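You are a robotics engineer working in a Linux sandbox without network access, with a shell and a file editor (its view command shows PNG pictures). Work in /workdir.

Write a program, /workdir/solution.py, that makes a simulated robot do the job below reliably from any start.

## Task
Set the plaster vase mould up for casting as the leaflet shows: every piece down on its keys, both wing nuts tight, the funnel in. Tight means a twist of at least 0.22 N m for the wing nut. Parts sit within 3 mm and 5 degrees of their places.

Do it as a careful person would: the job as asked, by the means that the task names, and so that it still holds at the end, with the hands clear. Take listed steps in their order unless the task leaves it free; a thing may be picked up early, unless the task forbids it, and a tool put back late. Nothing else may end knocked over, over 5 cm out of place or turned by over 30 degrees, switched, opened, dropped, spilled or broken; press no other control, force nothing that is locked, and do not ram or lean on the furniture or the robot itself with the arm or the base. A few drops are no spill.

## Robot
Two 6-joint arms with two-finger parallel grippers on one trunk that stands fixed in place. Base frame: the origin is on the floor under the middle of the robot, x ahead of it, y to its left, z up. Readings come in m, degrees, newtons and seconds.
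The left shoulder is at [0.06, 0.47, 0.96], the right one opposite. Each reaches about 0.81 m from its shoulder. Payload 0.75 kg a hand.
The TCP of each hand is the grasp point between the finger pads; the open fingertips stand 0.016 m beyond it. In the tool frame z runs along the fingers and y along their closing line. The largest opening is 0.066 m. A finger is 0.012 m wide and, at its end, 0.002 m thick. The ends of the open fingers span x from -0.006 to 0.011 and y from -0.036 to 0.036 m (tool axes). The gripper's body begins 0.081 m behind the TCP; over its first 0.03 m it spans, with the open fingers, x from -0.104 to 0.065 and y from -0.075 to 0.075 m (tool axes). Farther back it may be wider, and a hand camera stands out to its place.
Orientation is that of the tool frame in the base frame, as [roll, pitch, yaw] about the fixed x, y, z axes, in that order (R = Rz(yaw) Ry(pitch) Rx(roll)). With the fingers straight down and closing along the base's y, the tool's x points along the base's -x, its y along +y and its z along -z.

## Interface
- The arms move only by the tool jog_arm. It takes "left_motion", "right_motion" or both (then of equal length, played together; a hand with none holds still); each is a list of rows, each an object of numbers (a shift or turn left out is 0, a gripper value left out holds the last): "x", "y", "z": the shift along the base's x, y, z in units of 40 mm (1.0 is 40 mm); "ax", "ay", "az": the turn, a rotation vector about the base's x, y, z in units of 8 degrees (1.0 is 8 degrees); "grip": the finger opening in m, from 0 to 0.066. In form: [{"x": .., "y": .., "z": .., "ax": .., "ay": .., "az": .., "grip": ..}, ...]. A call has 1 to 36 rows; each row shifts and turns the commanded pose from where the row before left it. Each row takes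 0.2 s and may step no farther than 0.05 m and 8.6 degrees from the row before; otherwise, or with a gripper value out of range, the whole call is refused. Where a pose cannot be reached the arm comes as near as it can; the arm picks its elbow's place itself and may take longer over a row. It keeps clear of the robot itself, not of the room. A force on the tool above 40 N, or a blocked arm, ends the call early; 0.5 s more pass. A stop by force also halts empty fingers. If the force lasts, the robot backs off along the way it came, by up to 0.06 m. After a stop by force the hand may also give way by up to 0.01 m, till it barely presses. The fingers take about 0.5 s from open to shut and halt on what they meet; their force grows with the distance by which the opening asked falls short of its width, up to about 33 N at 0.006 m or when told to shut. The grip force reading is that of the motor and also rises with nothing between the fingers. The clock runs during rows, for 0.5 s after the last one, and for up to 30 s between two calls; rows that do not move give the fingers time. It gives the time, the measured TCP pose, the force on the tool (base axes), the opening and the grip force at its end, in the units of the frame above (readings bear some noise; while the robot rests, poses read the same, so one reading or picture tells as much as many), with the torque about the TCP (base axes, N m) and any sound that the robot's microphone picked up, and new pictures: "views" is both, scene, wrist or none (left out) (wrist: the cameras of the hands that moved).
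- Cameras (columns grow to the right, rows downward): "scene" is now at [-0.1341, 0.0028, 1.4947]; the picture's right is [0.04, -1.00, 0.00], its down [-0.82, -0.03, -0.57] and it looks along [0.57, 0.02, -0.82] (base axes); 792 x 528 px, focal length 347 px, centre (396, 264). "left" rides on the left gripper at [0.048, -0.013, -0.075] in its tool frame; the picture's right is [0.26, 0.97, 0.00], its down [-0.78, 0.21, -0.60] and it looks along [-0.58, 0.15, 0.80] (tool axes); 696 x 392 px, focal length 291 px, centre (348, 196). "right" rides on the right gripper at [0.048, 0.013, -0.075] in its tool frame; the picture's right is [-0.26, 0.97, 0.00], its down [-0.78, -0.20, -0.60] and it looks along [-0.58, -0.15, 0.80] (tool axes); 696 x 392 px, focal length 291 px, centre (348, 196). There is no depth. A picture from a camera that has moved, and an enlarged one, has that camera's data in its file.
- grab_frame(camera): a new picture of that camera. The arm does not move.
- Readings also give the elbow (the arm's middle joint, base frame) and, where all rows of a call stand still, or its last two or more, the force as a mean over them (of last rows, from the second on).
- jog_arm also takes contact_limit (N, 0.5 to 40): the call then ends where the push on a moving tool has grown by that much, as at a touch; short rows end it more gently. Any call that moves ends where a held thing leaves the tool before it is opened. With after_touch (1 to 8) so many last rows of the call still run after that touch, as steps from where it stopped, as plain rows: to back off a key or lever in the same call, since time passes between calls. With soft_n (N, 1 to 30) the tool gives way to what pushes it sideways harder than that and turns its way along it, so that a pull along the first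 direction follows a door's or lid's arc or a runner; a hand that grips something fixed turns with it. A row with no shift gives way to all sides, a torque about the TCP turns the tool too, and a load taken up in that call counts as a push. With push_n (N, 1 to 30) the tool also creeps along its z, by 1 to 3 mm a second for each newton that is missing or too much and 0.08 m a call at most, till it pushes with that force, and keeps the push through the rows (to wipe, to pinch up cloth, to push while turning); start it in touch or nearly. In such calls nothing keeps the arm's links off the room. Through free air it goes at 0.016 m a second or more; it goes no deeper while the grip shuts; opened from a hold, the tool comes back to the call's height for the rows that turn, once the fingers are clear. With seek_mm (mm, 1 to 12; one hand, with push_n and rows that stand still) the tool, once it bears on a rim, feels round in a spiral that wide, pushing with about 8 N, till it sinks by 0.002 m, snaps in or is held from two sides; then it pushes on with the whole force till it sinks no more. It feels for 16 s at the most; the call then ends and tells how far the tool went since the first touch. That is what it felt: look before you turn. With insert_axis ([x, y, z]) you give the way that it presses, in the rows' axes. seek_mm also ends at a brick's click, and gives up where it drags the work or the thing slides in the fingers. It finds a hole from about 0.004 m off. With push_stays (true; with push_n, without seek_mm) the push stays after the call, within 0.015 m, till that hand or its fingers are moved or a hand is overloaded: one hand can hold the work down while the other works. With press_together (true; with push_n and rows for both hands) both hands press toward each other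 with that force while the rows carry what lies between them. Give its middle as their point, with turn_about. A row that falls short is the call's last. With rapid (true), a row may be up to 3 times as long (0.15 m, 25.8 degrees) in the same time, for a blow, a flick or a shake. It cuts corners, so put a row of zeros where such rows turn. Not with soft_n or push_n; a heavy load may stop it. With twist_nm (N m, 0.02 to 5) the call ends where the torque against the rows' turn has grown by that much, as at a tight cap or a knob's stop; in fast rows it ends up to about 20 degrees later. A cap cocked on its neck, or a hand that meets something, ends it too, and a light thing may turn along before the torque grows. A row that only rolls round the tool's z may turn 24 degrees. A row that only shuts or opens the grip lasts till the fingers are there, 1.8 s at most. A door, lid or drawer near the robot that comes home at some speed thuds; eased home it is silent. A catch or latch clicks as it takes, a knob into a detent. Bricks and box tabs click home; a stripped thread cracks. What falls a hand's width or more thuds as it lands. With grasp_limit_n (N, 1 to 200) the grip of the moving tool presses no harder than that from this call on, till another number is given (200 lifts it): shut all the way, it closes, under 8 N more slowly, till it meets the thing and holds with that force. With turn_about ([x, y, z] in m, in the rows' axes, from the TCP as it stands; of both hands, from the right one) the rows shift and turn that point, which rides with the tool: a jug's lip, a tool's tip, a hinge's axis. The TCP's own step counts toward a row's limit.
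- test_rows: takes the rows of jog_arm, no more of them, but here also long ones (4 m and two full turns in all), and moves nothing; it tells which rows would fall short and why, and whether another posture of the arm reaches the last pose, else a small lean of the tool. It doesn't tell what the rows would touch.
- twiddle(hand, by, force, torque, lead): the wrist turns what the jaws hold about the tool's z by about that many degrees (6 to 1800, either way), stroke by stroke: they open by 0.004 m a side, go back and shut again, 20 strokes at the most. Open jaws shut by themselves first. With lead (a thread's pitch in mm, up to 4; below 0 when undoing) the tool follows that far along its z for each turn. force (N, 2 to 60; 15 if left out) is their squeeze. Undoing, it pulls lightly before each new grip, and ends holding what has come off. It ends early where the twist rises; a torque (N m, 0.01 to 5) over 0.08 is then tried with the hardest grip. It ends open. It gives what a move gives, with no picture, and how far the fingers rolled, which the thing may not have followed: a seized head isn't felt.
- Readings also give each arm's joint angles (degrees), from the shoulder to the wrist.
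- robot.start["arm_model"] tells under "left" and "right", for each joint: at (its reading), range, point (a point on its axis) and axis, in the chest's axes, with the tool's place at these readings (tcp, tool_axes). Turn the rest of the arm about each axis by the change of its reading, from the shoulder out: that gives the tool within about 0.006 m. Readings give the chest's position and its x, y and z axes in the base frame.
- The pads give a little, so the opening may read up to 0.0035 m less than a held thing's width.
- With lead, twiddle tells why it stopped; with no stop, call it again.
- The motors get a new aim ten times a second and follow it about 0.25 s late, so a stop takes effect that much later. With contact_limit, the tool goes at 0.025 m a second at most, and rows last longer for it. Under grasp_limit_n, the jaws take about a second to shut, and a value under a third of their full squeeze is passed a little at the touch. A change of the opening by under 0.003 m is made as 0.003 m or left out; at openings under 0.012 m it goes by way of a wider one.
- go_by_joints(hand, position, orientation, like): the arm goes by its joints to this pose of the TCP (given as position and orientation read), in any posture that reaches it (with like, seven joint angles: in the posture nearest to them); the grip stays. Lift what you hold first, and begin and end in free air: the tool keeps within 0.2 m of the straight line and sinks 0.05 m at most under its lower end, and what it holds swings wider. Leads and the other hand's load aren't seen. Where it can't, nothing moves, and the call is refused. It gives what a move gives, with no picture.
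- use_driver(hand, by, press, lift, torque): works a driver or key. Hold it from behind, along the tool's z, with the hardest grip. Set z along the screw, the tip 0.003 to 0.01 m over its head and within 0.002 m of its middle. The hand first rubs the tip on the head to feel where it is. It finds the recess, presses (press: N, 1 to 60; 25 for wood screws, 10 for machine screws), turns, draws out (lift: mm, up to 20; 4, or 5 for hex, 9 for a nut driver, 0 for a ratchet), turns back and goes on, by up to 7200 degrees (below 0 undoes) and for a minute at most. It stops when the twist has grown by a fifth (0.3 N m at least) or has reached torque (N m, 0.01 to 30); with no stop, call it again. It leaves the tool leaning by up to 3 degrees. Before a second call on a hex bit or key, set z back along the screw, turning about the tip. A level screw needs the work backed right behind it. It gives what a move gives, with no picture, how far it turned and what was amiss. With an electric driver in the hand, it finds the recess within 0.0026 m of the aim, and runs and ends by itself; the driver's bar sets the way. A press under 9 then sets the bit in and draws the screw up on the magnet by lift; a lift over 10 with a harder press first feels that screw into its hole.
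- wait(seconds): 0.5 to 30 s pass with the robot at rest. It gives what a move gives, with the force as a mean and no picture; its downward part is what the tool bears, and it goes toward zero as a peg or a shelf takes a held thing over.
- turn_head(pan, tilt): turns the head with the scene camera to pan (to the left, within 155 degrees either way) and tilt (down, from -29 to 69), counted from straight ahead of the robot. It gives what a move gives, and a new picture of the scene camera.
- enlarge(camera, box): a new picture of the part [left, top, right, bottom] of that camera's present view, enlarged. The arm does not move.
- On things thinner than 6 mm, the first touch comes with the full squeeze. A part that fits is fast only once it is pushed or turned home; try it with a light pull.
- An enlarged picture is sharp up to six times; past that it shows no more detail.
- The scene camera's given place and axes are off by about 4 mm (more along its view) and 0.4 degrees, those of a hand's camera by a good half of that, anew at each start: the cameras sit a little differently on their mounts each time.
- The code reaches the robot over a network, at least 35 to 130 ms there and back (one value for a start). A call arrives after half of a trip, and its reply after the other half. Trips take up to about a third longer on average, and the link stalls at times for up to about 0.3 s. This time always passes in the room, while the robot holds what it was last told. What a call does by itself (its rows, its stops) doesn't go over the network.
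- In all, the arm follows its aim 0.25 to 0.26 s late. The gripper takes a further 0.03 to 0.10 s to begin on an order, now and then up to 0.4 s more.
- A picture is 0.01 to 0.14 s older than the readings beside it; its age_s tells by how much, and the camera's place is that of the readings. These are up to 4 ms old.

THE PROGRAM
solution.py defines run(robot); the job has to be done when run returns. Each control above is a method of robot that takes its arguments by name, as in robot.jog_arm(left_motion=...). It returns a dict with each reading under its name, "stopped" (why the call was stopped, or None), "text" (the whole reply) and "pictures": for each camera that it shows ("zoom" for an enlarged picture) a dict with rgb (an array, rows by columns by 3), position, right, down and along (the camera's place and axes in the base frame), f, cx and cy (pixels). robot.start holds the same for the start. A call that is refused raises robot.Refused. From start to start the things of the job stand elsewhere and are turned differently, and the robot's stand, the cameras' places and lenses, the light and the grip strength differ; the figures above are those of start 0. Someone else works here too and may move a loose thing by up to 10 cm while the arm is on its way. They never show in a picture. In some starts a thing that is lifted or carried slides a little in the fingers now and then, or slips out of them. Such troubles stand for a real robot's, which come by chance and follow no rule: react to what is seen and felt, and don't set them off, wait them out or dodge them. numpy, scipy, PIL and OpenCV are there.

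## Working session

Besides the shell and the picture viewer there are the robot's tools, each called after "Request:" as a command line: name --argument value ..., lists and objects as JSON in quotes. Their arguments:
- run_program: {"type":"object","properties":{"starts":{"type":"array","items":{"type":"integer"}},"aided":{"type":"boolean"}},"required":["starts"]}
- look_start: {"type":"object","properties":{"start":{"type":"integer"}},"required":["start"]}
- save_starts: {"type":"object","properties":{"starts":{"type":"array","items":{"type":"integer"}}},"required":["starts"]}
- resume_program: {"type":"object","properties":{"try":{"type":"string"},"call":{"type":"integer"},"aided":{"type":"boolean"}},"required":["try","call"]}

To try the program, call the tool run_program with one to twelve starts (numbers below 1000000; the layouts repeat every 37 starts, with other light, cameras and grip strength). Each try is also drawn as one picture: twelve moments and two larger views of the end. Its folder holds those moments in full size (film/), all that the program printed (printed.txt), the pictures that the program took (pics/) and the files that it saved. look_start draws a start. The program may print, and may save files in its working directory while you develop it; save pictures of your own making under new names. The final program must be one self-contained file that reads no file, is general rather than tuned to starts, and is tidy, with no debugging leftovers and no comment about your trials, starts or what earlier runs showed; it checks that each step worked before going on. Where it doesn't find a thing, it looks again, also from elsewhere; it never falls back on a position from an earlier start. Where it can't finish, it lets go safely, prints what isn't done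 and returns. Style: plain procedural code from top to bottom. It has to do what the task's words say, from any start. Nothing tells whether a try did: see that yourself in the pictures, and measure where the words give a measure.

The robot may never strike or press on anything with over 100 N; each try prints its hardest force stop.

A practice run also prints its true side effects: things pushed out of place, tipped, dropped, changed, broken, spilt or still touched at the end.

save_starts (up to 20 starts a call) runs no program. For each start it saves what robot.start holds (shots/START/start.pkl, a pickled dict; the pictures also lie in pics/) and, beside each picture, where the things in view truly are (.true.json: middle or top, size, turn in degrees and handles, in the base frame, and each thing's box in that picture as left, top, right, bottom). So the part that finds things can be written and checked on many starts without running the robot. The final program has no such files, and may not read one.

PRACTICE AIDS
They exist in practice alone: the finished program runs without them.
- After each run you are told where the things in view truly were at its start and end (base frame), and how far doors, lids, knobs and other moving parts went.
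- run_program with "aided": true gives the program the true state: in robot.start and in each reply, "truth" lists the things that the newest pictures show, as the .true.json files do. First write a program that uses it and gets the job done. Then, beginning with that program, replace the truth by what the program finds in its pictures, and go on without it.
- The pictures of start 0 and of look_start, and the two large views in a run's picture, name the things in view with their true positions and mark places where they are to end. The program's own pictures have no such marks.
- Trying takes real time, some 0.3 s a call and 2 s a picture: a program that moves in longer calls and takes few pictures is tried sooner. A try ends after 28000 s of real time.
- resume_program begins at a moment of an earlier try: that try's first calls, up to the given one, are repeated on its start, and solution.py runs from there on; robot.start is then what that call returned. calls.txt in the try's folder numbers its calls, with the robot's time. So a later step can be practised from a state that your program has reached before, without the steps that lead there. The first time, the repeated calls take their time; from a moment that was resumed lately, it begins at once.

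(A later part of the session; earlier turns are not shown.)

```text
   1 1 [-1.1  0.6 -0.3] [-0.1  0.   0.2] want [ 0.33  0.09  0.19 -0.15 -0.33 -0.06] miss [-0.21  0.02 -0.09  0.08 -0.   -0.01]
   2 0 [1.1 1.3 1.7] [ 0.4 -0.5  0.2] want [ 1.94 -0.03 -0.06 -2.   -0.16  4.51] miss [-0.04  0.24  0.03 -0.02  0.32  0.19]
   2 1 [-1.4 -2.2 -1.9] [-0.3  0.5 -0.3] want [-0.04  0.24  0.03 -0.02  0.32  0.19] miss [ 0.19 -0.13 -0.22 -0.1  -0.25 -0.03]
   3 0 [ 0.9 -0.7 -0.3] [ 0.2 -0.3 -0.2] want [-0.73 -0.08  0.48  0.5  -1.1  -1.75] miss [ 0.14  0.12 -0.25  0.08  0.49 -0.07]
   3 1 [0.4 1.5 0.5] [-0.1 -0.   0.2] want [ 0.14  0.12 -0.25  0.08  0.49 -0.07] miss [-0.21 -0.17  0.36  0.14 -0.24 -0.05]
   4 0 [-0.3 -0.5 -0.5] [-0.1  0.1  0.1] want [-0.17 -0.1   0.7   0.47 -0.7  -0.47] miss [ 0.04 -0.04 -0.05 -0.01 -0.05  0.1 ]
   4 1 [0.1 1.3 1.7] [ 0.3 -0.3  0.1] want [ 0.04 -0.04 -0.05 -0.01 -0.05  0.1 ] miss [-0.12  0.24  0.02 -0.06  0.1  -0.03]
creep [-0.    0.03 -0.11 -0.    0.08 -0.  ]

start 3: the program ran to its end; ended at 124 s after 69 calls; force stops 0; side effects: none; picture: runs/006_start3/film.png
truly, at the start (base frame, m): mould clamp base middle [0.469, -0.032, 0.834], turned -15.0 degrees; white mould foot middle [0.324, 0.138, 0.772], turned -90.0 degrees; blue mould half middle [0.424, 0.118, 0.781], turned -90.0 degrees; blue mould half middle [0.523, 0.219, 0.781], turned 0.0 degrees; pink mould half middle [0.524, 0.119, 0.781], turned 90.0 degrees; pink mould half middle [0.423, 0.219, 0.781], turned 0.0 degrees; yellow mould top middle [0.521, -0.359, 0.768], turned 134.0 degrees; wooden clamp bar middle [0.325, -0.062, 0.766], turned -90.0 degrees; green slip funnel middle [0.339, -0.393, 0.786], turned -174.0 degrees; wing nut middle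 [0.28, -0.357, 0.77], turned -107.0 degrees; wing nut middle [0.414, -0.359, 0.77], turned -105.0 degrees; mould ware board middle [0.425, -0.061, 0.763], turned -90.0 degrees; mould leaflet middle [0.737, -0.021, 0.883], turned -90.0 degrees
truly, at the end (base frame, m): mould clamp base middle [0.469, -0.032, 0.834], turned -15.0 degrees; white mould foot middle [0.324, 0.138, 0.772], turned -90.0 degrees; blue mould half middle [0.424, 0.118, 0.781], turned -90.0 degrees; blue mould half middle [0.523, 0.219, 0.781], turned 0.0 degrees; pink mould half middle [0.524, 0.119, 0.781], turned 90.0 degrees; pink mould half middle [0.423, 0.219, 0.781], turned 0.0 degrees; yellow mould top middle [0.521, -0.359, 0.768], turned 134.0 degrees; wooden clamp bar middle [0.325, -0.062, 0.766], turned -90.0 degrees; green slip funnel middle [0.339, -0.393, 0.786], turned -174.0 degrees; wing nut middle [0.28, -0.357, 0.77], turned -107.0 degrees; wing nut middle [0.414, -0.359, 0.77], turned -105.0 degrees
 0.08  0.53  0.09] miss [-0.32 -0.51 -0.63  0.11  0.56  0.08]
   1 0 [-1.6 -1.   5.8] [ 0.4 -0.1 -0.2] want [ 0.54  0.93 -3.44 -2.29  2.27 -1.1 ] miss [-0.01  0.92 -0.57 -0.12  0.01 -0.22]
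   1 1 [-0.2  0.2  2.8] [ 0.3 -0.1 -0.2] want [-0.01  0.92 -0.57 -0.12  0.01 -0.22] miss [ 0.02  0.16  0.24 -0.13 -0.18 -0.19]
   2 0 [ 1.3 -1.4 -2. ] [-0.4  0.2  0.1] want [-1.05 -1.82  3.    2.51 -1.18  1.62] miss [ 0.15 -0.36  0.28  0.14 -0.3   0.28]
   2 1 [-1.   1.6 -4.7] [-0.1 -0.   0.1] want [ 0.15 -0.36  0.28  0.14 -0.3   0.28] miss [-0.22 -0.12 -0.67  0.09  0.77 -0.09]
   3 0 [-0.8 -1.4  3.8] [-0.   0.3 -0.2] want [-0.07  0.28  0.11 -0.26 -0.49 -0.82] miss [ 0.1   0.26  0.25 -0.19 -0.69 -0.15]
   3 1 [-0.7  1.4  4.8] [ 0.4 -0.1  0.3] want [ 0.1   0.26  0.25 -0.19 -0.69 -0.15] miss [-0.1   0.17  0.6  -0.16 -0.39  0.16]
   4 0 [ 1.8 -0.5  1.5] [ 0.3 -0.1 -0.4] want [-0.11  0.68 -0.72  0.42  0.65  0.32] miss [ 0.21  0.03  0.23 -0.09  0.03 -0.2 ]
   4 1 [0.  2.7 0.9] [ 0.3 -0.4  0.3] want [ 0.21  0.03  0.23 -0.09  0.03 -0.2 ] miss [-0.23 -0.15  0.44  0.13  0.19  0.07]
creep [ 0.   -0.06  0.28 -0.07 -0.15  0.1 ]
right far [-1.  -2.4 -0.7] [-0.2 -0.1 -0.1] [-0.06 -0.93 -0.16  0.1  -0.06 -0.21]
   0 0 [-1.5 -1.1 -1.2] [0.1 0.1 0.3] want [ 0.1   0.27 -0.56  0.24  0.27 -0.13] miss [ 0.05  0.18 -0.54 -0.12  0.37  0.42]
   0 1 [-2.  -0.6 -0.8] [-0.1  0.2 -0.2] want [ 0.05  0.18 -0.54 -0.12  0.37  0.42] miss [-0.1   0.12 -0.36 -0.03  0.04 -0.28]
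   1 0 [ 0.6 -1.2 -0. ] [-0.1  0.  -0. ] want [-0.6   0.15  0.46  0.04 -1.67  1.16] miss [ 0.17  0.   -0.01  0.07 -0.04  0.12]
   1 1 [-0.7  1.4  0.6] [0.  0.1 0.1] want [ 0.17  0.   -0.01  0.07 -0.04  0.12] miss [-0.22  0.    0.13 -0.05 -0.17 -0.11]
   2 0 [0.6 0.6 1.5] [ 0.1 -0.3  0.3] want [ 0.24 -0.7  -0.59 -0.34  1.   -1.09] miss [-0.06  0.17  0.09  0.07  0.    0.19]
   2 1 [-0.9 -1.3 -2.1] [-0.3  0.5 -0.5] want [-0.06  0.17  0.09  0.07  0.    0.19] miss [ 0.09 -0.32  0.   -0.04 -0.32 -0.4 ]
   3 0 [0.6 0.3 0.9] [ 0.2 -0.2  0.2] want [ 0.29  0.1  -0.2   0.18  1.   -0.53] miss [ 0.02  0.11  0.04 -0.03  0.08  0.22]
   3 1 [-0.9 -0.9 -0.5] [ 0.   0.1 -0. ] want [ 0.02  0.11  0.04 -0.03  0.08  0.22] miss [ 0.05  0.11 -0.28 -0.07  0.09  0.08]
   4 0 [0.7 0.2 0.2] [-0.  -0.   0.3] want [-0.    0.13  0.38 -0.58 -0.95  0.32] miss [ 0.01 -0.08  0.17  0.08 -0.08  0.27]
   4 1 [ 1.8  1.  -0.1] [ 0.2 -0.3 -0.3] want [ 0.01 -0.08  0.17  0.08 -0.08  0.27] miss [ 0.04 -0.1   0.13  0.02  0.38 -0.27]
creep [ 0.01 -0.03  0.    0.    0.03 -0.09]

start 4: the program ran to its end; ended at 126 s after 69 calls; force stops 0; side effects: none; picture: runs/006_start4/film.png
truly, at the start (base frame, m): mould clamp base middle [0.53, 0.08, 0.834], turned -90.0 degrees; white mould foot middle [0.39, 0.28, 0.772], turned -90.0 degrees; blue mould half middle [0.49, 0.26, 0.781], turned -90.0 degrees; blue mould half middle [0.59, 0.36, 0.781], turned 0.0 degrees; pink mould half middle [0.59, 0.26, 0.781], turned 90.0 degrees; pink mould half middle [0.49, 0.36, 0.781], turned 0.0 degrees; yellow mould top middle [0.59, -0.12, 0.768], turned -90.0 degrees; wooden clamp bar middle [0.39, 0.08, 0.766], turned -90.0 degrees; green slip funnel middle [0.32, 0.044, 0.776], turned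 51.0 degrees; wing nut middle [0.379, -0.166, 0.77], turned -27.0 degrees; wing nut middle [0.444, -0.227, 0.77], turned -22.0 degrees; mould ware board middle [0.49, 0.08, 0.763], turned -90.0 degrees
truly, at the end (base frame, m): mould clamp base middle [0.53, 0.08, 0.834], turned -90.0 degrees; white mould foot middle [0.39, 0.28, 0.772], turned -90.0 degrees; blue mould half middle [0.49, 0.26, 0.781], turned -90.0 degrees; blue mould half middle [0.59, 0.36, 0.781], turned 0.0 degrees; pink mould half middle [0.59, 0.26, 0.781], turned 90.0 degrees; pink mould half middle [0.49, 0.36, 0.781], turned 0.0 degrees; yellow mould top middle [0.59, -0.12, 0.768], turned -90.0 degrees; wooden clamp bar middle [0.39, 0.08, 0.766], turned -90.0 degrees; green slip funnel middle [0.32, 0.044, 0.776], turned 51.0 degrees; wing nut middle [0.379, -0.166, 0.77], turned -27.0 degrees; wing nut middle [0.444, -0.227, 0.77], turned -22.0 degrees
 0.94  0.25] miss [-0.29 -0.2  -0.17  0.1  -0.2  -0.08]
   1 0 [ 1.9 -4.2 -0.6] [-0.3  0.2 -0.1] want [-0.62 -0.99  0.56  0.49  0.23 -1.18] miss [ 0.42  0.27 -0.6   0.08  0.01  0.33]
   1 1 [-1.6  2.8  6.3] [ 0.4 -0.4  0. ] want [ 0.42  0.27 -0.6   0.08  0.01  0.33] miss [-0.34  0.22  0.82  0.04 -0.43 -0.33]
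   2 0 [ 0.1  1.5 -5.6] [-0.2  0.5  0. ] want [ 0.35 -1.09  3.9   0.28 -2.84  0.68] miss [-0.01 -0.87  0.49 -0.24 -0.11  0.02]
   2 1 [ 1.2  2.  -2.1] [0.2 0.  0. ] want [-0.01 -0.87  0.49 -0.24 -0.11  0.02] miss [ 0.   -0.55  0.58 -0.13  0.11  0.04]
   3 0 [ 1.5 -1.8  6.9] [ 0.2 -0.5 -0.3] want [-0.42  1.12 -2.2  -0.69  1.33  0.1 ] miss [ 0.18  0.55  0.33  0.18 -0.4  -0.07]
   3 1 [-0.4 -0.9 -1.9] [-0.1  0.2  0.1] want [ 0.18  0.55  0.33  0.18 -0.4  -0.07] miss [ 0.09  0.1  -0.54 -0.15  0.23  0.22]
   4 0 [ 0.1  0.1 -2.2] [-0.2  0.1 -0.1] want [-0.02 -0.22 -0.28 -0.11  0.28 -0.13] miss [-0.01 -0.26  0.06  0.03 -0.03 -0.1 ]
   4 1 [-1.8 -2.   0.3] [-0.3  0.1  0.3] want [-0.01 -0.26  0.06  0.03 -0.03 -0.1 ] miss [-0.04  0.54 -0.92  0.1   0.08  0.27]
creep [ 0.01  0.07 -0.44 -0.01  0.22  0.01]
right far [2.9 3.9 3.3] [ 0.3 -0.6 -0.2] [-0.15 -1.05 -0.56  0.15  0.03 -0.2 ]
   0 0 [ 0.  -2.  -1.3] [-0.   0.1  0. ] want [-0.26 -0.02  0.78  0.1  -0.06 -0.51] miss [ 0.25 -0.   -0.29 -0.01  0.2   0.26]
   0 1 [1.5 3.1 3.1] [ 0.2 -0.2  0. ] want [ 0.25 -0.   -0.29 -0.01  0.2   0.26] miss [-0.21 -0.    0.7  -0.08 -0.39 -0.17]
   1 0 [-0.6 -0.4 -0.8] [ 0.2 -0.3  0.1] want [ 0.11 -0.71  1.73  0.54 -0.85  1.1 ] miss [ 0.    0.23 -0.51 -0.03  0.62  0.11]
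   1 1 [ 0.9 -0.7  0.8] [-0.1  0.1 -0.2] want [ 0.    0.23 -0.51 -0.03  0.62  0.11] miss [ 0.16 -0.05  0.27  0.01 -0.38 -0.07]
   2 0 [1.1 0.2 0.4] [ 0.1 -0.1 -0.1] want [-0.75  0.17 -0.62 -0.4  -0.03 -4.08] miss [ 0.07 -0.04  0.14  0.02  0.06  0.  ]
   2 1 [-2.5  0.3 -0.3] [-0.3  0.3  0.4] want [ 0.07 -0.04  0.14  0.02  0.06  0.  ] miss [-0.3   0.02 -0.09  0.09 -0.37  0.09]
   3 0 [ 1.3  0.8 -0. ] [ 0.2 -0.2 -0. ] want [ 0.7   1.06 -0.93 -0.33  0.26  3.18] miss [ 0.07 -0.1   0.14 -0.11  0.23  0.12]
   3 1 [-0.8 -0.7 -0.6] [ 0.1  0.1 -0.3] want [ 0.07 -0.1   0.14 -0.11  0.23  0.12] miss [ 0.08  0.09 -0.27 -0.15  0.16 -0.14]
   4 0 [ 0.6 -2.   1.1] [-0.  -0.2 -0.1] want [-0.18 -0.67  0.52  0.01 -0.51 -0.51] miss [ 0.25  0.31 -0.2   0.12  0.02  0.06]
   4 1 [ 1.1  2.4 -0.3] [ 0.1 -0.1  0.4] want [ 0.25  0.31 -0.2   0.12  0.02  0.06] miss [-0.19 -0.31  0.39 -0.    0.06  0.18]
creep [-0.02 -0.04  0.1   0.01  0.04 -0.03]

start 5: the program ran to its end; ended at 124 s after 69 calls; force stops 0; side effects: none; picture: runs/006_start5/film.png
truly, at the start (base frame, m): mould clamp base middle [0.434, 0.064, 0.834], turned -90.0 degrees; white mould foot middle [0.307, 0.375, 0.772], turned 85.0 degrees; blue mould half middle [0.428, 0.26, 0.781], turned -90.0 degrees; blue mould half middle [0.527, 0.36, 0.781], turned 0.0 degrees; pink mould half middle [0.528, 0.261, 0.781], turned 90.0 degrees; pink mould half middle [0.427, 0.36, 0.781], turned 0.0 degrees; yellow mould top middle [0.441, -0.217, 0.768], turned 172.0 degrees; wooden clamp bar middle [0.298, 0.108, 0.766], turned -95.0 degrees; green slip funnel middle [0.426, -0.087, 0.786], turned 31.0 degrees; wing nut middle [0.523, -0.074, 0.77], turned 145.0 degrees; wing nut middle [0.337, -0.057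, 0.77], turned 149.0 degrees; mould ware board middle [0.428, 0.08, 0.763], turned -90.0 degrees
truly, at the end (base frame, m): mould clamp base middle [0.434, 0.064, 0.834], turned -90.0 degrees; white mould foot middle [0.307, 0.375, 0.772], turned 85.0 degrees; blue mould half middle [0.428, 0.26, 0.781], turned -90.0 degrees; blue mould half middle [0.527, 0.36, 0.781], turned 0.0 degrees; pink mould half middle [0.528, 0.261, 0.781], turned 90.0 degrees; pink mould half middle [0.427, 0.36, 0.781], turned 0.0 degrees; yellow mould top middle [0.441, -0.217, 0.768], turned 172.0 degrees; wooden clamp bar middle [0.298, 0.108, 0.766], turned -95.0 degrees; green slip funnel middle [0.426, -0.087, 0.786], turned 31.0 degrees; wing nut middle [0.523, -0.074, 0.77], turned 145.0 degrees; wing nut middle [0.337, -0.057, 0.77], turned 149.0 degrees
-0.07  0.18  0.37] miss [-0.29 -0.34 -0.75  0.03  0.44 -0.09]
   1 0 [ 2.1 -2.8  2.4] [-0.1 -0.1 -0.4] want [-0.95  0.26 -1.34  1.61  0.49  1.04] miss [ 0.3   0.23  0.04  0.15 -0.25 -0.09]
   1 1 [-1.2  1.2  3. ] [ 0.2 -0.1  0.3] want [ 0.3   0.23  0.04  0.15 -0.25 -0.09] miss [-0.17  0.21  0.2  -0.04 -0.15  0.13]
   2 0 [-1.2  1.  -2.5] [ 0.1 -0.   0. ] want [ 1.3  -1.75  2.86 -2.03 -1.01 -0.08] miss [-0.15  0.13 -0.71 -0.04  0.66 -0.12]
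   2 1 [ 2.5 -1.8  3.3] [ 0.2 -0.1 -0.3] want [-0.15  0.13 -0.71 -0.04  0.66 -0.12] miss [ 0.34  0.1   0.44 -0.03 -0.32  0.07]
   3 0 [0.1 0.1 2.6] [ 0.1 -0.2  0. ] want [-0.22  1.5  -1.47  0.22  0.18 -0.7 ] miss [-0.03  0.18  0.17  0.08 -0.12 -0.01]
   3 1 [-1.1 -0.2 -1.7] [-0.2  0.3  0. ] want [-0.03  0.18  0.17  0.08 -0.12 -0.01] miss [-0.04 -0.05 -0.23 -0.1  -0.04 -0.03]
   4 0 [ 1.4 -0.4  1.4] [-0.1 -0.4 -0.1] want [-0.23  0.06 -0.33 -0.31  0.27 -0.13] miss [ 0.01 -0.03  0.32  0.34 -0.13 -0.04]
   4 1 [-0.3 -0.3 -2.4] [-0.2  0.   0.1] want [ 0.01 -0.03  0.32  0.34 -0.13 -0.04] miss [-0.04 -0.   -0.45  0.11  0.28  0.08]
creep [ 0.   -0.03 -0.03  0.07 -0.02  0.01]
right far [-0.9  1.9  3.8] [ 0.5 -0.3  0. ] [-0.1  -0.76 -0.49  0.03 -0.12  0.13]
   0 0 [1.6 0.5 0.7] [ 0.4 -0.2  0. ] want [-0.19  0.62 -0.05 -0.29 -0.04 -0.03] miss [ 0.17  0.05  0.08 -0.19  0.29  0.27]
   0 1 [-2.8 -1.3 -1.9] [-0.3  0.5 -0.2] want [ 0.17  0.05  0.08 -0.19  0.29  0.27] miss [-0.06 -0.05 -0.37 -0.08 -0.18 -0.21]
   1 0 [ 2.5 -0.3  0.8] [-0.2 -0.2 -0.1] want [-1.43  0.37 -1.81  1.21  3.16 -3.16] miss [ 0.11 -0.19  0.47  0.31 -0.22 -0.18]
   1 1 [0.7 1.8 0.1] [ 0.  -0.2  0.3] want [ 0.11 -0.19  0.47  0.31 -0.22 -0.18] miss [-0.21 -0.16  0.26  0.09  0.06  0.01]
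   2 0 [-0.3 -1.3 -0.6] [ 0.1  0.1 -0.3] want [-0.17 -0.61  1.85  0.71 -3.32  0.82] miss [ 0.19  0.1  -0.28 -0.13  0.18 -0.  ]
   2 1 [-0.9  1.1  1. ] [0.  0.  0.1] want [ 0.19  0.1  -0.28 -0.13  0.18 -0.  ] miss [-0.22  0.11  0.07 -0.01 -0.18 -0.09]
   3 0 [0.4 1.5 0.6] [ 0.3 -0.3  0.2] want [ 1.19  0.2  -0.24 -1.5  -0.05  1.64] miss [-0.1   0.1  -0.01 -0.13  0.33  0.22]
   3 1 [ 0.3 -2.5 -0.4] [-0.3  0.3 -0.2] want [-0.1   0.1  -0.01 -0.13  0.33  0.22] miss [ 0.27 -0.07  0.01  0.13 -0.35  0.05]
   4 0 [-0.8  0.9  0. ] [0.3 0.1 0.1] want [ 0.39 -0.11  0.3  -0.26 -0.57  0.6 ] miss [-0.04  0.1  -0.15 -0.32  0.18  0.21]
   4 1 [-0.  -1.1  0.1] [-0.2 -0.  -0.2] want [-0.04  0.1  -0.15 -0.32  0.18  0.21] miss [ 0.03  0.06 -0.06  0.24 -0.12 -0.33]
creep [ 0.03 -0.02 -0.01  0.09 -0.18 -0.02]

start 6: the program ran to its end; ended at 123 s after 69 calls; force stops 0; side effects: none; picture: runs/006_start6/film.png
truly, at the start (base frame, m): mould clamp base middle [0.515, 0.108, 0.834], turned -90.0 degrees; white mould foot middle [0.335, 0.276, 0.772], turned -62.0 degrees; blue mould half middle [0.476, 0.289, 0.781], turned -90.0 degrees; blue mould half middle [0.577, 0.388, 0.781], turned 0.0 degrees; pink mould half middle [0.576, 0.288, 0.781], turned 90.0 degrees; pink mould half middle [0.477, 0.389, 0.781], turned 0.0 degrees; yellow mould top middle [0.558, -0.194, 0.768], turned 13.0 degrees; wooden clamp bar middle [0.422, -0.097, 0.766], turned 87.0 degrees; green slip funnel middle [0.317, -0.085, 0.786], turned 75.0 degrees; wing nut middle [0.343, -0.198, 0.77], turned -158.0 degrees; wing nut middle [0.372, 0.017, 0.77], turned 108.0 degrees; mould ware board middle [0.475, 0.109, 0.763], turned -90.0 degrees; mould leaflet middle [0.779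, 0.169, 0.883], turned -92.0 degrees
truly, at the end (base frame, m): mould clamp base middle [0.515, 0.108, 0.834], turned -90.0 degrees; white mould foot middle [0.335, 0.276, 0.772], turned -62.0 degrees; blue mould half middle [0.476, 0.289, 0.781], turned -90.0 degrees; blue mould half middle [0.577, 0.388, 0.781], turned 0.0 degrees; pink mould half middle [0.576, 0.288, 0.781], turned 90.0 degrees; pink mould half middle [0.477, 0.389, 0.781], turned 0.0 degrees; yellow mould top middle [0.558, -0.194, 0.768], turned 13.0 degrees; wooden clamp bar middle [0.422, -0.097, 0.766], turned 87.0 degrees; green slip funnel middle [0.317, -0.085, 0.786], turned 75.0 degrees; wing nut middle [0.343, -0.198, 0.77], turned -158.0 degrees; wing nut middle [0.372, 0.017, 0.77], turned 108.0 degrees
09 -0.09] miss [-0.1  -0.43  0.5  -0.01 -0.21 -0.  ]
   1 0 [ 3.1 -1.1 -4.1] [-0.3  0.3 -0.2] want [-0.41 -1.62  1.53 -0.92 -2.18  0.21] miss [ 0.32 -0.85  0.77 -0.02 -0.34  0.08]
   1 1 [-3.6  2.1 -1.2] [-0.1 -0.   0.5] want [ 0.32 -0.85  0.77 -0.02 -0.34  0.08] miss [-0.45  0.2  -0.59  0.08  0.32  0.09]
   2 0 [ 2.4 -2.   6.9] [ 0.4 -0.3 -0.3] want [-0.19  1.49 -1.6   1.01  2.14  0.47] miss [ 0.34  0.36  0.67 -0.02 -0.55  0.07]
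   2 1 [-1.3  1.7 -0.2] [-0.   0.   0.2] want [ 0.34  0.36  0.67 -0.02 -0.55  0.07] miss [-0.22 -0.19  0.31  0.02 -0.15  0.01]
   3 0 [ 1.5 -2.7  1. ] [ 0.1  0.1 -0.4] want [-0.51  0.17 -0.77  0.32  0.63 -0.8 ] miss [ 0.38  0.32 -0.38 -0.18  0.06 -0.05]
   3 1 [-0.9  2.1  0.6] [ 0.1 -0.4  0.4] want [ 0.38  0.32 -0.38 -0.18  0.06 -0.05] miss [-0.28  0.03  0.07  0.2   0.23  0.12]
   4 0 [ 0.4 -1.3 -5.6] [-0.3  0.5 -0.3] want [-0.2  -0.44  1.22 -0.16 -0.43  0.31] miss [ 0.18 -0.34 -0.47 -0.15  0.24 -0.11]
   4 1 [-2.6  2.2 -2.3] [ 0.2 -0.1  0.3] want [ 0.18 -0.34 -0.47 -0.15  0.24 -0.11] miss [-0.35  0.3  -1.   -0.03  0.9  -0.03]
creep [-0.02 -0.12  0.16 -0.   -0.04  0.08]
right far [ 2.5 -0.1  4.7] [ 0.2 -0.5 -0.5] [-0.04 -0.93 -0.77  0.05  0.3  -0.31]
   0 0 [0.  1.3 1.5] [ 0.1 -0.   0.5] want [ 0.16  0.43  0.43  0.19 -0.37 -0.44] miss [-0.11  0.09  0.21 -0.11 -0.19  0.44]
   0 1 [-0.1 -1.4  0.4] [-0.3  0.1 -0.2] want [-0.11  0.09  0.21 -0.11 -0.19  0.44] miss [ 0.07  0.06 -0.    0.21 -0.28 -0.24]
   1 0 [1.4 3.7 1.2] [ 0.3 -0.   0.2] want [ 1.05  0.83 -0.35 -0.14 -1.09  1.17] miss [-0.21 -0.3   0.71 -0.26 -0.21  0.17]
   1 1 [ 0.2 -2.6  0.1] [-0.1  0.1 -0.4] want [-0.21 -0.3   0.71 -0.26 -0.21  0.17] miss [ 0.3   0.16 -0.22  0.05 -0.07 -0.08]
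   2 0 [-0.8  0.3  1.2] [ 0.1 -0.1  0.3] want [ 0.44 -0.28 -0.32 -1.55  2.01  1.04] miss [-0.12  0.25 -0.11  0.01 -0.03  0.18]
   2 1 [ 3.1 -0.4  0.7] [ 0.2 -0.3 -0.5] want [-0.12  0.25 -0.11  0.01 -0.03  0.18] miss [ 0.32 -0.13  0.35  0.04  0.08 -0.2 ]
   3 0 [-1.6 -0.6 -1.1] [-0.2 -0.  -0. ] want [-1.12 -0.37  0.15  2.41 -0.76 -3.42] miss [-0.16  0.1  -0.4   0.18  0.2  -0.3 ]
   3 1 [-0.  -0.6 -0.5] [ 0.1  0.4 -0. ] want [-0.16  0.1  -0.4   0.18  0.2  -0.3 ] miss [ 0.2  -0.14  0.08 -0.31 -0.2   0.32]
   4 0 [-1.1  0.3 -1.1] [-0.1 -0.1  0.3] want [ 0.85 -0.64  0.96 -1.25 -0.59  1.45] miss [-0.19  0.   -0.26  0.1   0.27  0.09]
   4 1 [1.8 0.7 1.4] [ 0.1 -0.2  0. ] want [-0.19  0.   -0.26  0.1   0.27  0.09] miss [ 0.07 -0.04  0.36  0.   -0.1   0.1 ]
creep [ 0.01 -0.04  0.13 -0.   -0.09  0.01]

start 7: the program ran to its end; ended at 125 s after 69 calls; force stops 0; side effects: none; picture: runs/006_start7/film.png
truly, at the start (base frame, m): mould clamp base middle [0.475, -0.056, 0.834], turned -90.0 degrees; white mould foot middle [0.328, 0.191, 0.772], turned 89.0 degrees; blue mould half middle [0.434, 0.123, 0.781], turned -90.0 degrees; blue mould half middle [0.534, 0.224, 0.781], turned 0.0 degrees; pink mould half middle [0.534, 0.124, 0.781], turned 90.0 degrees; pink mould half middle [0.434, 0.223, 0.781], turned 0.0 degrees; yellow mould top middle [0.56, -0.336, 0.768], turned 86.0 degrees; wooden clamp bar middle [0.335, -0.033, 0.766], turned 121.0 degrees; green slip funnel middle [0.446, -0.316, 0.786], turned -14.0 degrees; wing nut middle [0.572, -0.162, 0.77], turned 129.0 degrees; wing nut middle [0.569, -0.091, 0.77], turned -157.0 degrees; mould ware board middle [0.435, -0.057, 0.763], turned -90.0 degrees; mould leaflet middle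 [0.72, -0.057, 0.883], turned -93.0 degrees
truly, at the end (base frame, m): mould clamp base middle [0.475, -0.056, 0.834], turned -90.0 degrees; white mould foot middle [0.328, 0.191, 0.772], turned 89.0 degrees; blue mould half middle [0.434, 0.123, 0.781], turned -90.0 degrees; blue mould half middle [0.534, 0.224, 0.781], turned 0.0 degrees; pink mould half middle [0.534, 0.124, 0.781], turned 90.0 degrees; pink mould half middle [0.434, 0.223, 0.781], turned 0.0 degrees; yellow mould top middle [0.56, -0.336, 0.768], turned 86.0 degrees; wooden clamp bar middle [0.335, -0.033, 0.766], turned 121.0 degrees; green slip funnel middle [0.446, -0.316, 0.786], turned -14.0 degrees; wing nut middle [0.572, -0.162, 0.77], turned 129.0 degrees; wing nut middle [0.569, -0.091, 0.77], turned -157.0 degrees
 0.03  0.03 -0.02 -0.07] miss [-0.14 -0.13 -0.72 -0.05  0.15  0.06]
   1 0 [ 2.6 -1.3  4.2] [ 0.1 -0.3 -0.3] want [-0.11 -1.29  2.09  0.98 -2.04 -1.15] miss [ 0.25  0.04  0.73  0.14 -0.49 -0.02]
   1 1 [-1.6  1.5 -1.4] [ 0.  -0.1  0.1] want [ 0.25  0.04  0.73  0.14 -0.49 -0.02] miss [-0.25  0.08 -0.4   0.06  0.4  -0.11]
   2 0 [ 1.1 -0.7  3.3] [ 0.3 -0.1  0. ] want [-0.14  0.72 -1.99 -0.1   1.8   2.39] miss [ 0.17  0.21  0.23 -0.1  -0.15  0.17]
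   2 1 [-0.8  1.4 -1.9] [-0.3  0.3  0.1] want [ 0.17  0.21  0.23 -0.1  -0.15  0.17] miss [-0.15 -0.65  0.81 -0.02 -0.58 -0.05]
   3 0 [ 1.9 -0.9 -5.7] [-0.1  0.3 -0.3] want [-0.21 -0.73  0.72 -0.86 -0.8  -1.52] miss [ 0.28 -0.39 -0.38 -0.18  0.53  0.  ]
   3 1 [0.4 1.4 4.4] [ 0.4 -0.5  0.2] want [ 0.28 -0.39 -0.38 -0.18  0.53  0.  ] miss [-0.1   0.25  0.39  0.09  0.03  0.13]
   4 0 [-0.3 -1.4  1.9] [-0.1 -0.1 -0.2] want [ 0.    1.01 -1.21 -0.18  1.16  0.75] miss [ 0.03  0.43 -0.42  0.12  0.   -0.19]
   4 1 [-0.6 -0.   1.9] [-0.1 -0.2  0.1] want [ 0.03  0.43 -0.42  0.12  0.   -0.19] miss [-0.12  0.21 -0.03  0.19 -0.11 -0.04]
creep [-0.02 -0.01 -0.06  0.07 -0.   -0.01]
right far [-0.1  0.2  1.5] [ 0.3  0.1 -0.2] [ 0.1  -0.75 -0.6  -0.12 -0.   -0.01]
   0 0 [-0.2  0.6 -0.3] [-0.2 -0.1  0.2] want [ 0.12  0.22  0.01 -0.34 -0.1   0.1 ] miss [-0.2  -0.07  0.04  0.24  0.01 -0.13]
   0 1 [ 0.9 -1.2  0. ] [ 0.   0.  -0.1] want [-0.2  -0.07  0.04  0.24  0.01 -0.13] miss [ 0.23 -0.    0.    0.   -0.    0.13]
   1 0 [-0.5  1.2  0.8] [ 0.  -0.1  0.2] want [ 0.32  2.3  -2.36  1.19  1.93 -0.82] miss [-0.21  0.06  0.08  0.03 -0.1  -0.05]
   1 1 [-0.6 -0.8 -1.4] [-0.1  0.3 -0.2] want [-0.21  0.06  0.08  0.03 -0.1  -0.05] miss [ 0.11 -0.18 -0.07 -0.13 -0.1  -0.05]
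   2 0 [1.5 0.4 0.7] [ 0.2 -0.3  0. ] want [-0.2  -2.8   2.91 -0.33 -3.2  -0.77] miss [0.06 0.05 0.07 0.04 0.25 0.04]
   2 1 [-2.5  0.2 -0.8] [-0.2  0.3  0.2] want [0.06 0.05 0.07 0.04 0.25 0.04] miss [-0.24  0.05 -0.25 -0.03 -0.12 -0.03]
   3 0 [1.4 1.9 2.4] [ 0.1 -0.1  0.1] want [ 0.07  0.22 -0.95 -0.8   1.47  1.7 ] miss [-0.1  -0.01  0.57 -0.01 -0.38 -0.  ]
   3 1 [-0.6 -2.  -2.8] [ 0.   0.  -0.2] want [-0.1  -0.01  0.57 -0.01 -0.38 -0.  ] miss [ 0.22 -0.03 -0.59 -0.04  0.6   0.03]
   4 0 [1.1 2.1 2.4] [ 0.1 -0.2  0.1] want [ 0.27  0.3  -0.43 -0.45  0.04  0.06] miss [-0.18 -0.    0.55  0.06 -0.38 -0.07]
   4 1 [ 0.7 -2.4 -1.2] [-0.   0.1 -0.3] want [-0.18 -0.    0.55  0.06 -0.38 -0.07] miss [ 0.41 -0.06 -0.19 -0.09  0.13  0.2 ]
creep [ 0.02 -0.02 -0.08  0.    0.1   0.02]

start 8: the program ran to its end; ended at 124 s after 69 calls; force stops 0; side effects: none; picture: runs/006_start8/film.png
truly, at the start (base frame, m): mould clamp base middle [0.478, 0.008, 0.834], turned 96.0 degrees; white mould foot middle [0.358, 0.321, 0.772], turned 158.0 degrees; blue mould half middle [0.485, 0.201, 0.781], turned -91.0 degrees; blue mould half middle [0.587, 0.299, 0.781], turned -1.0 degrees; pink mould half middle [0.585, 0.199, 0.781], turned 89.0 degrees; pink mould half middle [0.487, 0.301, 0.781], turned -1.0 degrees; yellow mould top middle [0.576, -0.181, 0.768], turned -91.0 degrees; wooden clamp bar middle [0.357, 0.104, 0.766], turned -95.0 degrees; green slip funnel middle [0.411, -0.147, 0.786], turned 34.0 degrees; wing nut middle [0.322, -0.236, 0.77], turned 120.0 degrees; wing nut middle [0.495, -0.251, 0.77], turned -13.0 degrees; mould ware board middle [0.48, 0.021, 0.763], turned -91.0 degrees
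truly, at the end (base frame, m): mould clamp base middle [0.478, 0.008, 0.834], turned 96.0 degrees; white mould foot middle [0.358, 0.321, 0.772], turned 158.0 degrees; blue mould half middle [0.485, 0.201, 0.781], turned -91.0 degrees; blue mould half middle [0.587, 0.299, 0.781], turned -1.0 degrees; pink mould half middle [0.585, 0.199, 0.781], turned 89.0 degrees; pink mould half middle [0.487, 0.301, 0.781], turned -1.0 degrees; yellow mould top middle [0.576, -0.181, 0.768], turned -91.0 degrees; wooden clamp bar middle [0.357, 0.104, 0.766], turned -95.0 degrees; green slip funnel middle [0.411, -0.147, 0.786], turned 34.0 degrees; wing nut middle [0.322, -0.236, 0.77], turned 120.0 degrees; wing nut middle [0.495, -0.251, 0.77], turned -13.0 degrees
-0.2   0.04] miss [-0.09 -0.74  0.39 -0.09 -0.    0.1 ]
   1 0 [ 0.6 -2.8  6.1] [ 0.1 -0.2 -0.2] want [-0.09 -0.2  -0.52 -0.07  1.06 -0.39] miss [ 0.22  0.69 -0.08  0.06 -0.41  0.03]
   1 1 [-2.4  2.7  1.5] [ 0.2 -0.3  0.2] want [ 0.22  0.69 -0.08  0.06 -0.41  0.03] miss [-0.4   0.22 -0.11  0.07  0.22 -0.19]
   2 0 [ 0.8 -2.   1.2] [-0.   0.2  0.2] want [-0.12  0.17  0.5  -1.47 -0.37  0.76] miss [ 0.25  0.13 -0.01 -0.15 -0.27  0.42]
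   2 1 [-0.6  2.6  1.3] [ 0.3 -0.5 -0. ] want [ 0.25  0.13 -0.01 -0.15 -0.27  0.42] miss [-0.3   0.07  0.13  0.18  0.32 -0.3 ]
   3 0 [  1.3  -2.8 -10.2] [-0.7  0.5 -0.3] want [-0.33 -0.7   1.09  1.71 -0.64 -0.76] miss [ 0.26 -0.42 -1.19  0.11  0.77 -0.09]
   3 1 [-1.5  0.9  0.2] [0.  0.2 0.3] want [ 0.26 -0.42 -1.19  0.11  0.77 -0.09] miss [-0.14 -0.04  0.11 -0.13 -0.18  0.11]
   4 0 [ 0.5 -1.6  1.6] [ 0.1  0.1 -0.1] want [-0.38  0.2  -0.34 -0.2   0.01  0.44] miss [ 0.22  0.28 -0.19 -0.19 -0.08  0.13]
   4 1 [-0.3  3.   3.3] [ 0.5 -0.3 -0.1] want [ 0.22  0.28 -0.19 -0.19 -0.08  0.13] miss [-0.18 -0.09  0.8  -0.15 -0.14 -0.26]
creep [-0.05 -0.11  0.22  0.01  0.03 -0.05]
right far [-0.7 -1.3  2. ] [ 0.  -0.2  0.2] [ 0.05 -1.11 -0.16 -0.16 -0.09  0.07]
   0 0 [1.  0.8 1. ] [-0.  -0.1  0.3] want [ 0.03  0.52 -0.31  0.14 -0.02  0.16] miss [-0.07 -0.05  0.3   0.13 -0.16  0.16]
   0 1 [-0.1 -1.5 -0.4] [ 0.1  0.  -0.2] want [-0.07 -0.05  0.3   0.13 -0.16  0.16] miss [ 0.23  0.12 -0.27 -0.12  0.16  0.1 ]
   1 0 [-1.3  2.4  1.4] [ 0.  -0.1  0.1] want [ 1.02  0.86 -0.77 -0.73  0.99  1.85] miss [-0.44  0.12  0.13  0.06 -0.17 -0.32]
   1 1 [ 0.5 -2.5 -1. ] [-0.2  0.2 -0.2] want [-0.44  0.12  0.13  0.06 -0.17 -0.32] miss [ 0.35 -0.11 -0.08  0.01 -0.12  0.2 ]
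   2 0 [0.9 0.3 1.3] [ 0.1 -0.4 -0.1] want [-1.42 -0.78 -0.19  1.42 -0.67 -2.61] miss [-0.03  0.21 -0.03  0.17  0.22 -0.26]
   2 1 [-1.8 -0.2 -0.5] [-0.1  0.4 -0.1] want [-0.03  0.21 -0.03  0.17  0.22 -0.26] miss [-0.06 -0.01 -0.12 -0.16 -0.25 -0.11]
   3 0 [-2.   0.5 -0.9] [-0.1  0.2  0.2] want [ 0.85  0.41  0.06 -1.14 -0.71  1.17] miss [-0.21  0.   -0.2  -0.07 -0.01  0.04]
   3 1 [ 2.4 -0.2  0.9] [ 0.1 -0.3 -0.2] want [-0.21  0.   -0.2  -0.07 -0.01  0.04] miss [ 0.19 -0.05  0.27  0.11  0.04 -0.06]
   4 0 [-0.7 -0.4 -1.2] [0.  0.1 0.4] want [ 0.27 -0.54  0.07  0.25  1.35 -0.44] miss [ 0.04 -0.04 -0.2  -0.11  0.15  0.53]
   4 1 [0.4 0.8 1.1] [ 0.  -0.1 -0.1] want [ 0.04 -0.04 -0.2  -0.11  0.15  0.53] miss [-0.07  0.04  0.2   0.03 -0.15 -0.15]
creep [ 0.01 -0.   -0.11 -0.01  0.01  0.02]

start 9: the program ran to its end; ended at 122 s after 69 calls; force stops 0; side effects: none; picture: runs/006_start9/film.png
truly, at the start (base frame, m): mould clamp base middle [0.48, -0.07, 0.834], turned -90.0 degrees; white mould foot middle [0.322, 0.141, 0.772], turned 101.0 degrees; blue mould half middle [0.44, 0.11, 0.781], turned -90.0 degrees; blue mould half middle [0.54, 0.21, 0.781], turned 0.0 degrees; pink mould half middle [0.54, 0.11, 0.781], turned 90.0 degrees; pink mould half middle [0.44, 0.21, 0.781], turned 0.0 degrees; yellow mould top middle [0.342, -0.393, 0.768], turned -172.0 degrees; wooden clamp bar middle [0.328, -0.058, 0.766], turned -56.0 degrees; green slip funnel middle [0.453, -0.394, 0.786], turned -163.0 degrees; wing nut middle [0.296, -0.321, 0.77], turned -41.0 degrees; wing nut middle [0.385, -0.213, 0.77], turned -164.0 degrees; mould ware board middle [0.44, -0.07, 0.763], turned -90.0 degrees; mould leaflet middle [0.737,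 -0.03, 0.883], turned -94.0 degrees
truly, at the end (base frame, m): mould clamp base middle [0.48, -0.07, 0.834], turned -90.0 degrees; white mould foot middle [0.322, 0.141, 0.772], turned 101.0 degrees; blue mould half middle [0.44, 0.11, 0.781], turned -90.0 degrees; blue mould half middle [0.54, 0.21, 0.781], turned 0.0 degrees; pink mould half middle [0.54, 0.11, 0.781], turned 90.0 degrees; pink mould half middle [0.44, 0.21, 0.781], turned 0.0 degrees; yellow mould top middle [0.342, -0.393, 0.768], turned -172.0 degrees; wooden clamp bar middle [0.328, -0.058, 0.766], turned -56.0 degrees; green slip funnel middle [0.453, -0.394, 0.786], turned -163.0 degrees; wing nut middle [0.296, -0.321, 0.77], turned -41.0 degrees; wing nut middle [0.385, -0.213, 0.77], turned -164.0 degrees
 0.1  -0.02  0.18] miss [-0.1  -0.12 -0.54  0.03  0.03 -0.1 ]
   1 0 [ 1.6 -1.3  2. ] [ 0.1 -0.1 -0.2] want [-0.77 -1.08  2.55  1.85 -1.79 -1.75] miss [ 0.2   0.15  0.12  0.05 -0.1  -0.02]
   1 1 [-0.7  1.8  2.7] [ 0.4 -0.2  0.2] want [ 0.2   0.15  0.12  0.05 -0.1  -0.02] miss [-0.15  0.21  0.15 -0.08  0.1   0.03]
   2 0 [ 0.4  0.6 -1.6] [-0.1 -0.   0.1] want [ 0.07 -0.54 -0.21 -1.02 -1.18  2.86] miss [-0.04 -0.22  0.1   0.06  0.1   0.06]
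   2 1 [ 1.2 -2.7 -2.8] [-0.3  0.4 -0.4] want [-0.04 -0.22  0.1   0.06  0.1   0.06] miss [ 0.3  -0.13 -0.29 -0.04 -0.09 -0.1 ]
   3 0 [-2.1  2.9  5.5] [ 0.5 -0.3  0.1] want [ 0.67  1.15 -2.13 -0.66  2.56 -1.54] miss [-0.32  0.32  0.46 -0.12 -0.17 -0.23]
   3 1 [ 1.3 -2.4  0.3] [0.  0.2 0.1] want [-0.32  0.32  0.46 -0.12 -0.17 -0.23] miss [ 0.33  0.18 -0.28 -0.16 -0.01  0.43]
   4 0 [-1.5  1.8  1.5] [ 0.1 -0.1  0.2] want [ 0.3   1.25 -2.64 -0.33  1.4   0.64] miss [-0.23  0.01  0.28 -0.04 -0.15 -0.08]
   4 1 [ 1.2 -1.8 -2.7] [-0.2  0.1 -0.2] want [-0.23  0.01  0.28 -0.04 -0.15 -0.08] miss [ 0.21  0.   -0.52  0.01  0.29 -0.03]
creep [ 0.05 -0.04  0.   -0.08 -0.02  0.04]
right far [1.1 0.5 2. ] [ 0.2 -0.5  0.1] [ 0.1  -0.82 -0.66 -0.03  0.12  0.  ]
   0 0 [-0.1  0.8  1.3] [-0.1  0.1  0.1] want [-0.04  0.29  0.03  0.18  0.17 -0.04] miss [-0.1   0.01  0.27 -0.01 -0.39  0.  ]
   0 1 [-0.6 -0.2 -0.4] [-0.   0.  -0.2] want [-0.1   0.01  0.27 -0.01 -0.39  0.  ] miss [-0.03  0.06 -0.17 -0.    0.12 -0.23]
   1 0 [ 0.9 -1.3 -0.2] [ 0.  -0.   0.2] want [-0.78  0.29  0.04  1.47  0.34 -3.44] miss [ 0.23  0.01 -0.06  0.01  0.09  0.46]
   1 1 [0.6 3.  1.3] [ 0.2 -0.3  0.3] want [ 0.23  0.01 -0.06  0.01  0.09  0.46] miss [-0.34 -0.03  0.35  0.02  0.03 -0.03]
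   2 0 [ 0.4 -0.6  0. ] [-0.  0. -0.] want [ 0.41 -0.51 -0.36 -0.55  0.15  1.69] miss [ 0.11 -0.    0.01 -0.01 -0.03  0.1 ]
   2 1 [-0.  -0.1  0.1] [-0.   0.   0.1] want [ 0.11 -0.    0.01 -0.01 -0.03  0.1 ] miss [ 0.01  0.01  0.01 -0.01 -0.05  0.1 ]
   3 0 [-1.4 -0.  -1. ] [-0.2  0.3 -0.2] want [ 0.4   0.29  0.56 -1.23 -0.48  2.21] miss [-0.12 -0.11 -0.07 -0.01 -0.15 -0.35]
   3 1 [2.2 0.2 1.1] [ 0.3 -0.5 -0.1] want [-0.12 -0.11 -0.07 -0.01 -0.15 -0.35] miss [ 0.13  0.12  0.06  0.12  0.38 -0.08]
   4 0 [ 0.1 -1.2 -0.2] [-0.3  0.2 -0. ] want [-0.57  0.13 -0.05  0.57  0.36 -0.9 ] miss [ 0.11 -0.09  0.1   0.1  -0.33  0.03]
   4 1 [-1.9  0.4 -0.6] [0.2 0.  0.3] want [ 0.11 -0.09  0.1   0.1  -0.33  0.03] miss [-0.13  0.21 -0.44 -0.2   0.33  0.25]
creep [-0.01 -0.05 -0.15 -0.13  0.11  0.06]

start 10: the program ran to its end; ended at 120 s after 69 calls; force stops 0; side effects: none; picture: runs/006_start10/film.png
truly, at the start (base frame, m): mould clamp base middle [0.471, 0.04, 0.834], turned -90.0 degrees; white mould foot middle [0.286, 0.264, 0.772], turned 78.0 degrees; blue mould half middle [0.429, 0.219, 0.781], turned -90.0 degrees; blue mould half middle [0.529, 0.32, 0.781], turned 0.0 degrees; pink mould half middle [0.529, 0.22, 0.781], turned 90.0 degrees; pink mould half middle [0.429, 0.319, 0.781], turned 0.0 degrees; yellow mould top middle [0.521, -0.258, 0.768], turned -103.0 degrees; wooden clamp bar middle [0.358, 0.055, 0.766], turned 89.0 degrees; green slip funnel middle [0.605, -0.228, 0.776], turned 18.0 degrees; wing nut middle [0.291, 0.054, 0.77], turned 160.0 degrees; wing nut middle [0.289, -0.138, 0.77], turned 110.0 degrees; mould ware board middle [0.431, 0.039, 0.763], turned -90.0 degrees; mould leaflet middle [0.715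, 0.046, 0.883], turned -88.0 degrees
truly, at the end (base frame, m): mould clamp base middle [0.471, 0.04, 0.834], turned -90.0 degrees; white mould foot middle [0.286, 0.264, 0.772], turned 78.0 degrees; blue mould half middle [0.429, 0.219, 0.781], turned -90.0 degrees; blue mould half middle [0.529, 0.32, 0.781], turned 0.0 degrees; pink mould half middle [0.529, 0.22, 0.781], turned 90.0 degrees; pink mould half middle [0.429, 0.319, 0.781], turned 0.0 degrees; yellow mould top middle [0.521, -0.258, 0.768], turned -103.0 degrees; wooden clamp bar middle [0.358, 0.055, 0.766], turned 89.0 degrees; green slip funnel middle [0.605, -0.228, 0.776], turned 18.0 degrees; wing nut middle [0.291, 0.054, 0.77], turned 160.0 degrees; wing nut middle [0.289, -0.138, 0.77], turned 110.0 degrees
 0.06  0.24] miss [-0.29 -0.17  0.13  0.15  0.17 -0.08]
   1 0 [ 1.4 -2.7  1.4] [ 0.   0.1 -0.3] want [-1.57 -2.55  5.32  2.41 -3.5  -2.26] miss [ 0.32  0.29 -0.25 -0.05 -0.06  0.02]
   1 1 [-1.1  2.9  3. ] [ 0.4 -0.3  0.3] want [ 0.32  0.29 -0.25 -0.05 -0.06  0.02] miss [-0.28  0.11  0.36 -0.03  0.07  0.01]
   2 0 [-1.6 -0.3  1.6] [-0.   0.   0.3] want [ 0.54  2.9  -5.69 -1.06  4.59  1.99] miss [-0.11  0.38 -0.4   0.01 -0.01  0.16]
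   2 1 [ 1.8 -1.  -1. ] [-0.1  0.1 -0.4] want [-0.11  0.38 -0.4   0.01 -0.01  0.16] miss [ 0.21 -0.32  0.39 -0.   -0.23 -0.22]
   3 0 [-1.4  1.  -3.9] [-0.2  0.2  0.2] want [ 0.67 -0.46  0.65 -0.85 -0.59  0.02] miss [-0.18 -0.26 -0.26  0.01  0.21  0.04]
   3 1 [ 2.3 -0.2 -0.5] [ 0.2 -0.2 -0.2] want [-0.18 -0.26 -0.26  0.01  0.21  0.04] miss [ 0.18 -0.19  0.25  0.04  0.18  0.  ]
   4 0 [-1.   0.9 -2.3] [-0.1  0.2  0.1] want [ 0.3  -0.19  0.51 -0.16 -0.2   0.03] miss [-0.1  -0.24 -0.01 -0.11  0.01  0.04]
   4 1 [ 0.8 -1.6  2.4] [-0.  -0.2 -0.2] want [-0.1  -0.24 -0.01 -0.11  0.01  0.04] miss [ 0.13  0.31 -0.12  0.12 -0.09 -0.02]
creep [-0.02 -0.15  0.11  0.13 -0.11 -0.01]
right far [1.3 1.5 5.4] [ 0.3 -0.4 -0.1] [-0.01 -0.97 -0.35  0.04 -0.1  -0.11]
   0 0 [-0.2 -0.6 -0.5] [ 0.  -0.1 -0.1] want [-0.04  0.52  0.46 -0.05 -0.47 -0.12] miss [ 0.05  0.09 -0.24  0.01  0.25 -0.06]
   0 1 [-0.1  1.1  1. ] [0.  0.1 0.1] want [ 0.05  0.09 -0.24  0.01  0.25 -0.06] miss [-0.09 -0.04  0.28 -0.13 -0.33  0.08]
   1 0 [ 0.8 -0.4 -0.3] [ 0.1 -0.2 -0.2] want [-0.29  1.38 -1.46  0.07  1.14  0.24] miss [ 0.08  0.05 -0.14  0.07  0.35 -0.19]
   1 1 [-0.2  0.  -0.4] [-0.   0.   0.5] want [ 0.08  0.05 -0.14  0.07  0.35 -0.19] miss [-0.04 -0.04 -0.03  0.05  0.04  0.39]
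   2 0 [-0.4 -1.2  0.7] [ 0.2 -0.1 -0.4] want [-1.1  -1.85  1.03  0.18 -1.08 -2.59] miss [ 0.16  0.36 -0.37 -0.07  0.24 -0.2 ]
   2 1 [-0.1  1.1  0.1] [-0.1  0.1  0.4] want [ 0.16  0.36 -0.37 -0.07  0.24 -0.2 ] miss [-0.14 -0.18  0.29  0.01 -0.29  0.26]
   3 0 [-0.2  0.4  1. ] [0.2 0.1 0.2] want [ 0.92 -0.21  1.27 -0.33 -0.66  3.2 ] miss [ 0.04  0.09  0.09 -0.24 -0.18  0.37]
   3 1 [-0.7 -0.1 -0.9] [-0.1 -0.  -0.3] want [ 0.04  0.09  0.09 -0.24 -0.18  0.37] miss [-0.11 -0.01 -0.19  0.11  0.17 -0.47]
   4 0 [ 1.8 -1.  -0.2] [-0.1  0.2  0.1] want [-0.13  0.46 -0.61  0.14  0.25 -0.53] miss [ 0.3  -0.27  0.35 -0.02 -0.27  0.39]
   4 1 [0.1 0.5 0.4] [ 0.1 -0.2 -0. ] want [ 0.3  -0.27  0.35 -0.02 -0.27  0.39] miss [-0.06  0.09 -0.05  0.03  0.17 -0.1 ]
creep [-0.02 -0.02  0.05  0.   -0.03 -0.02]

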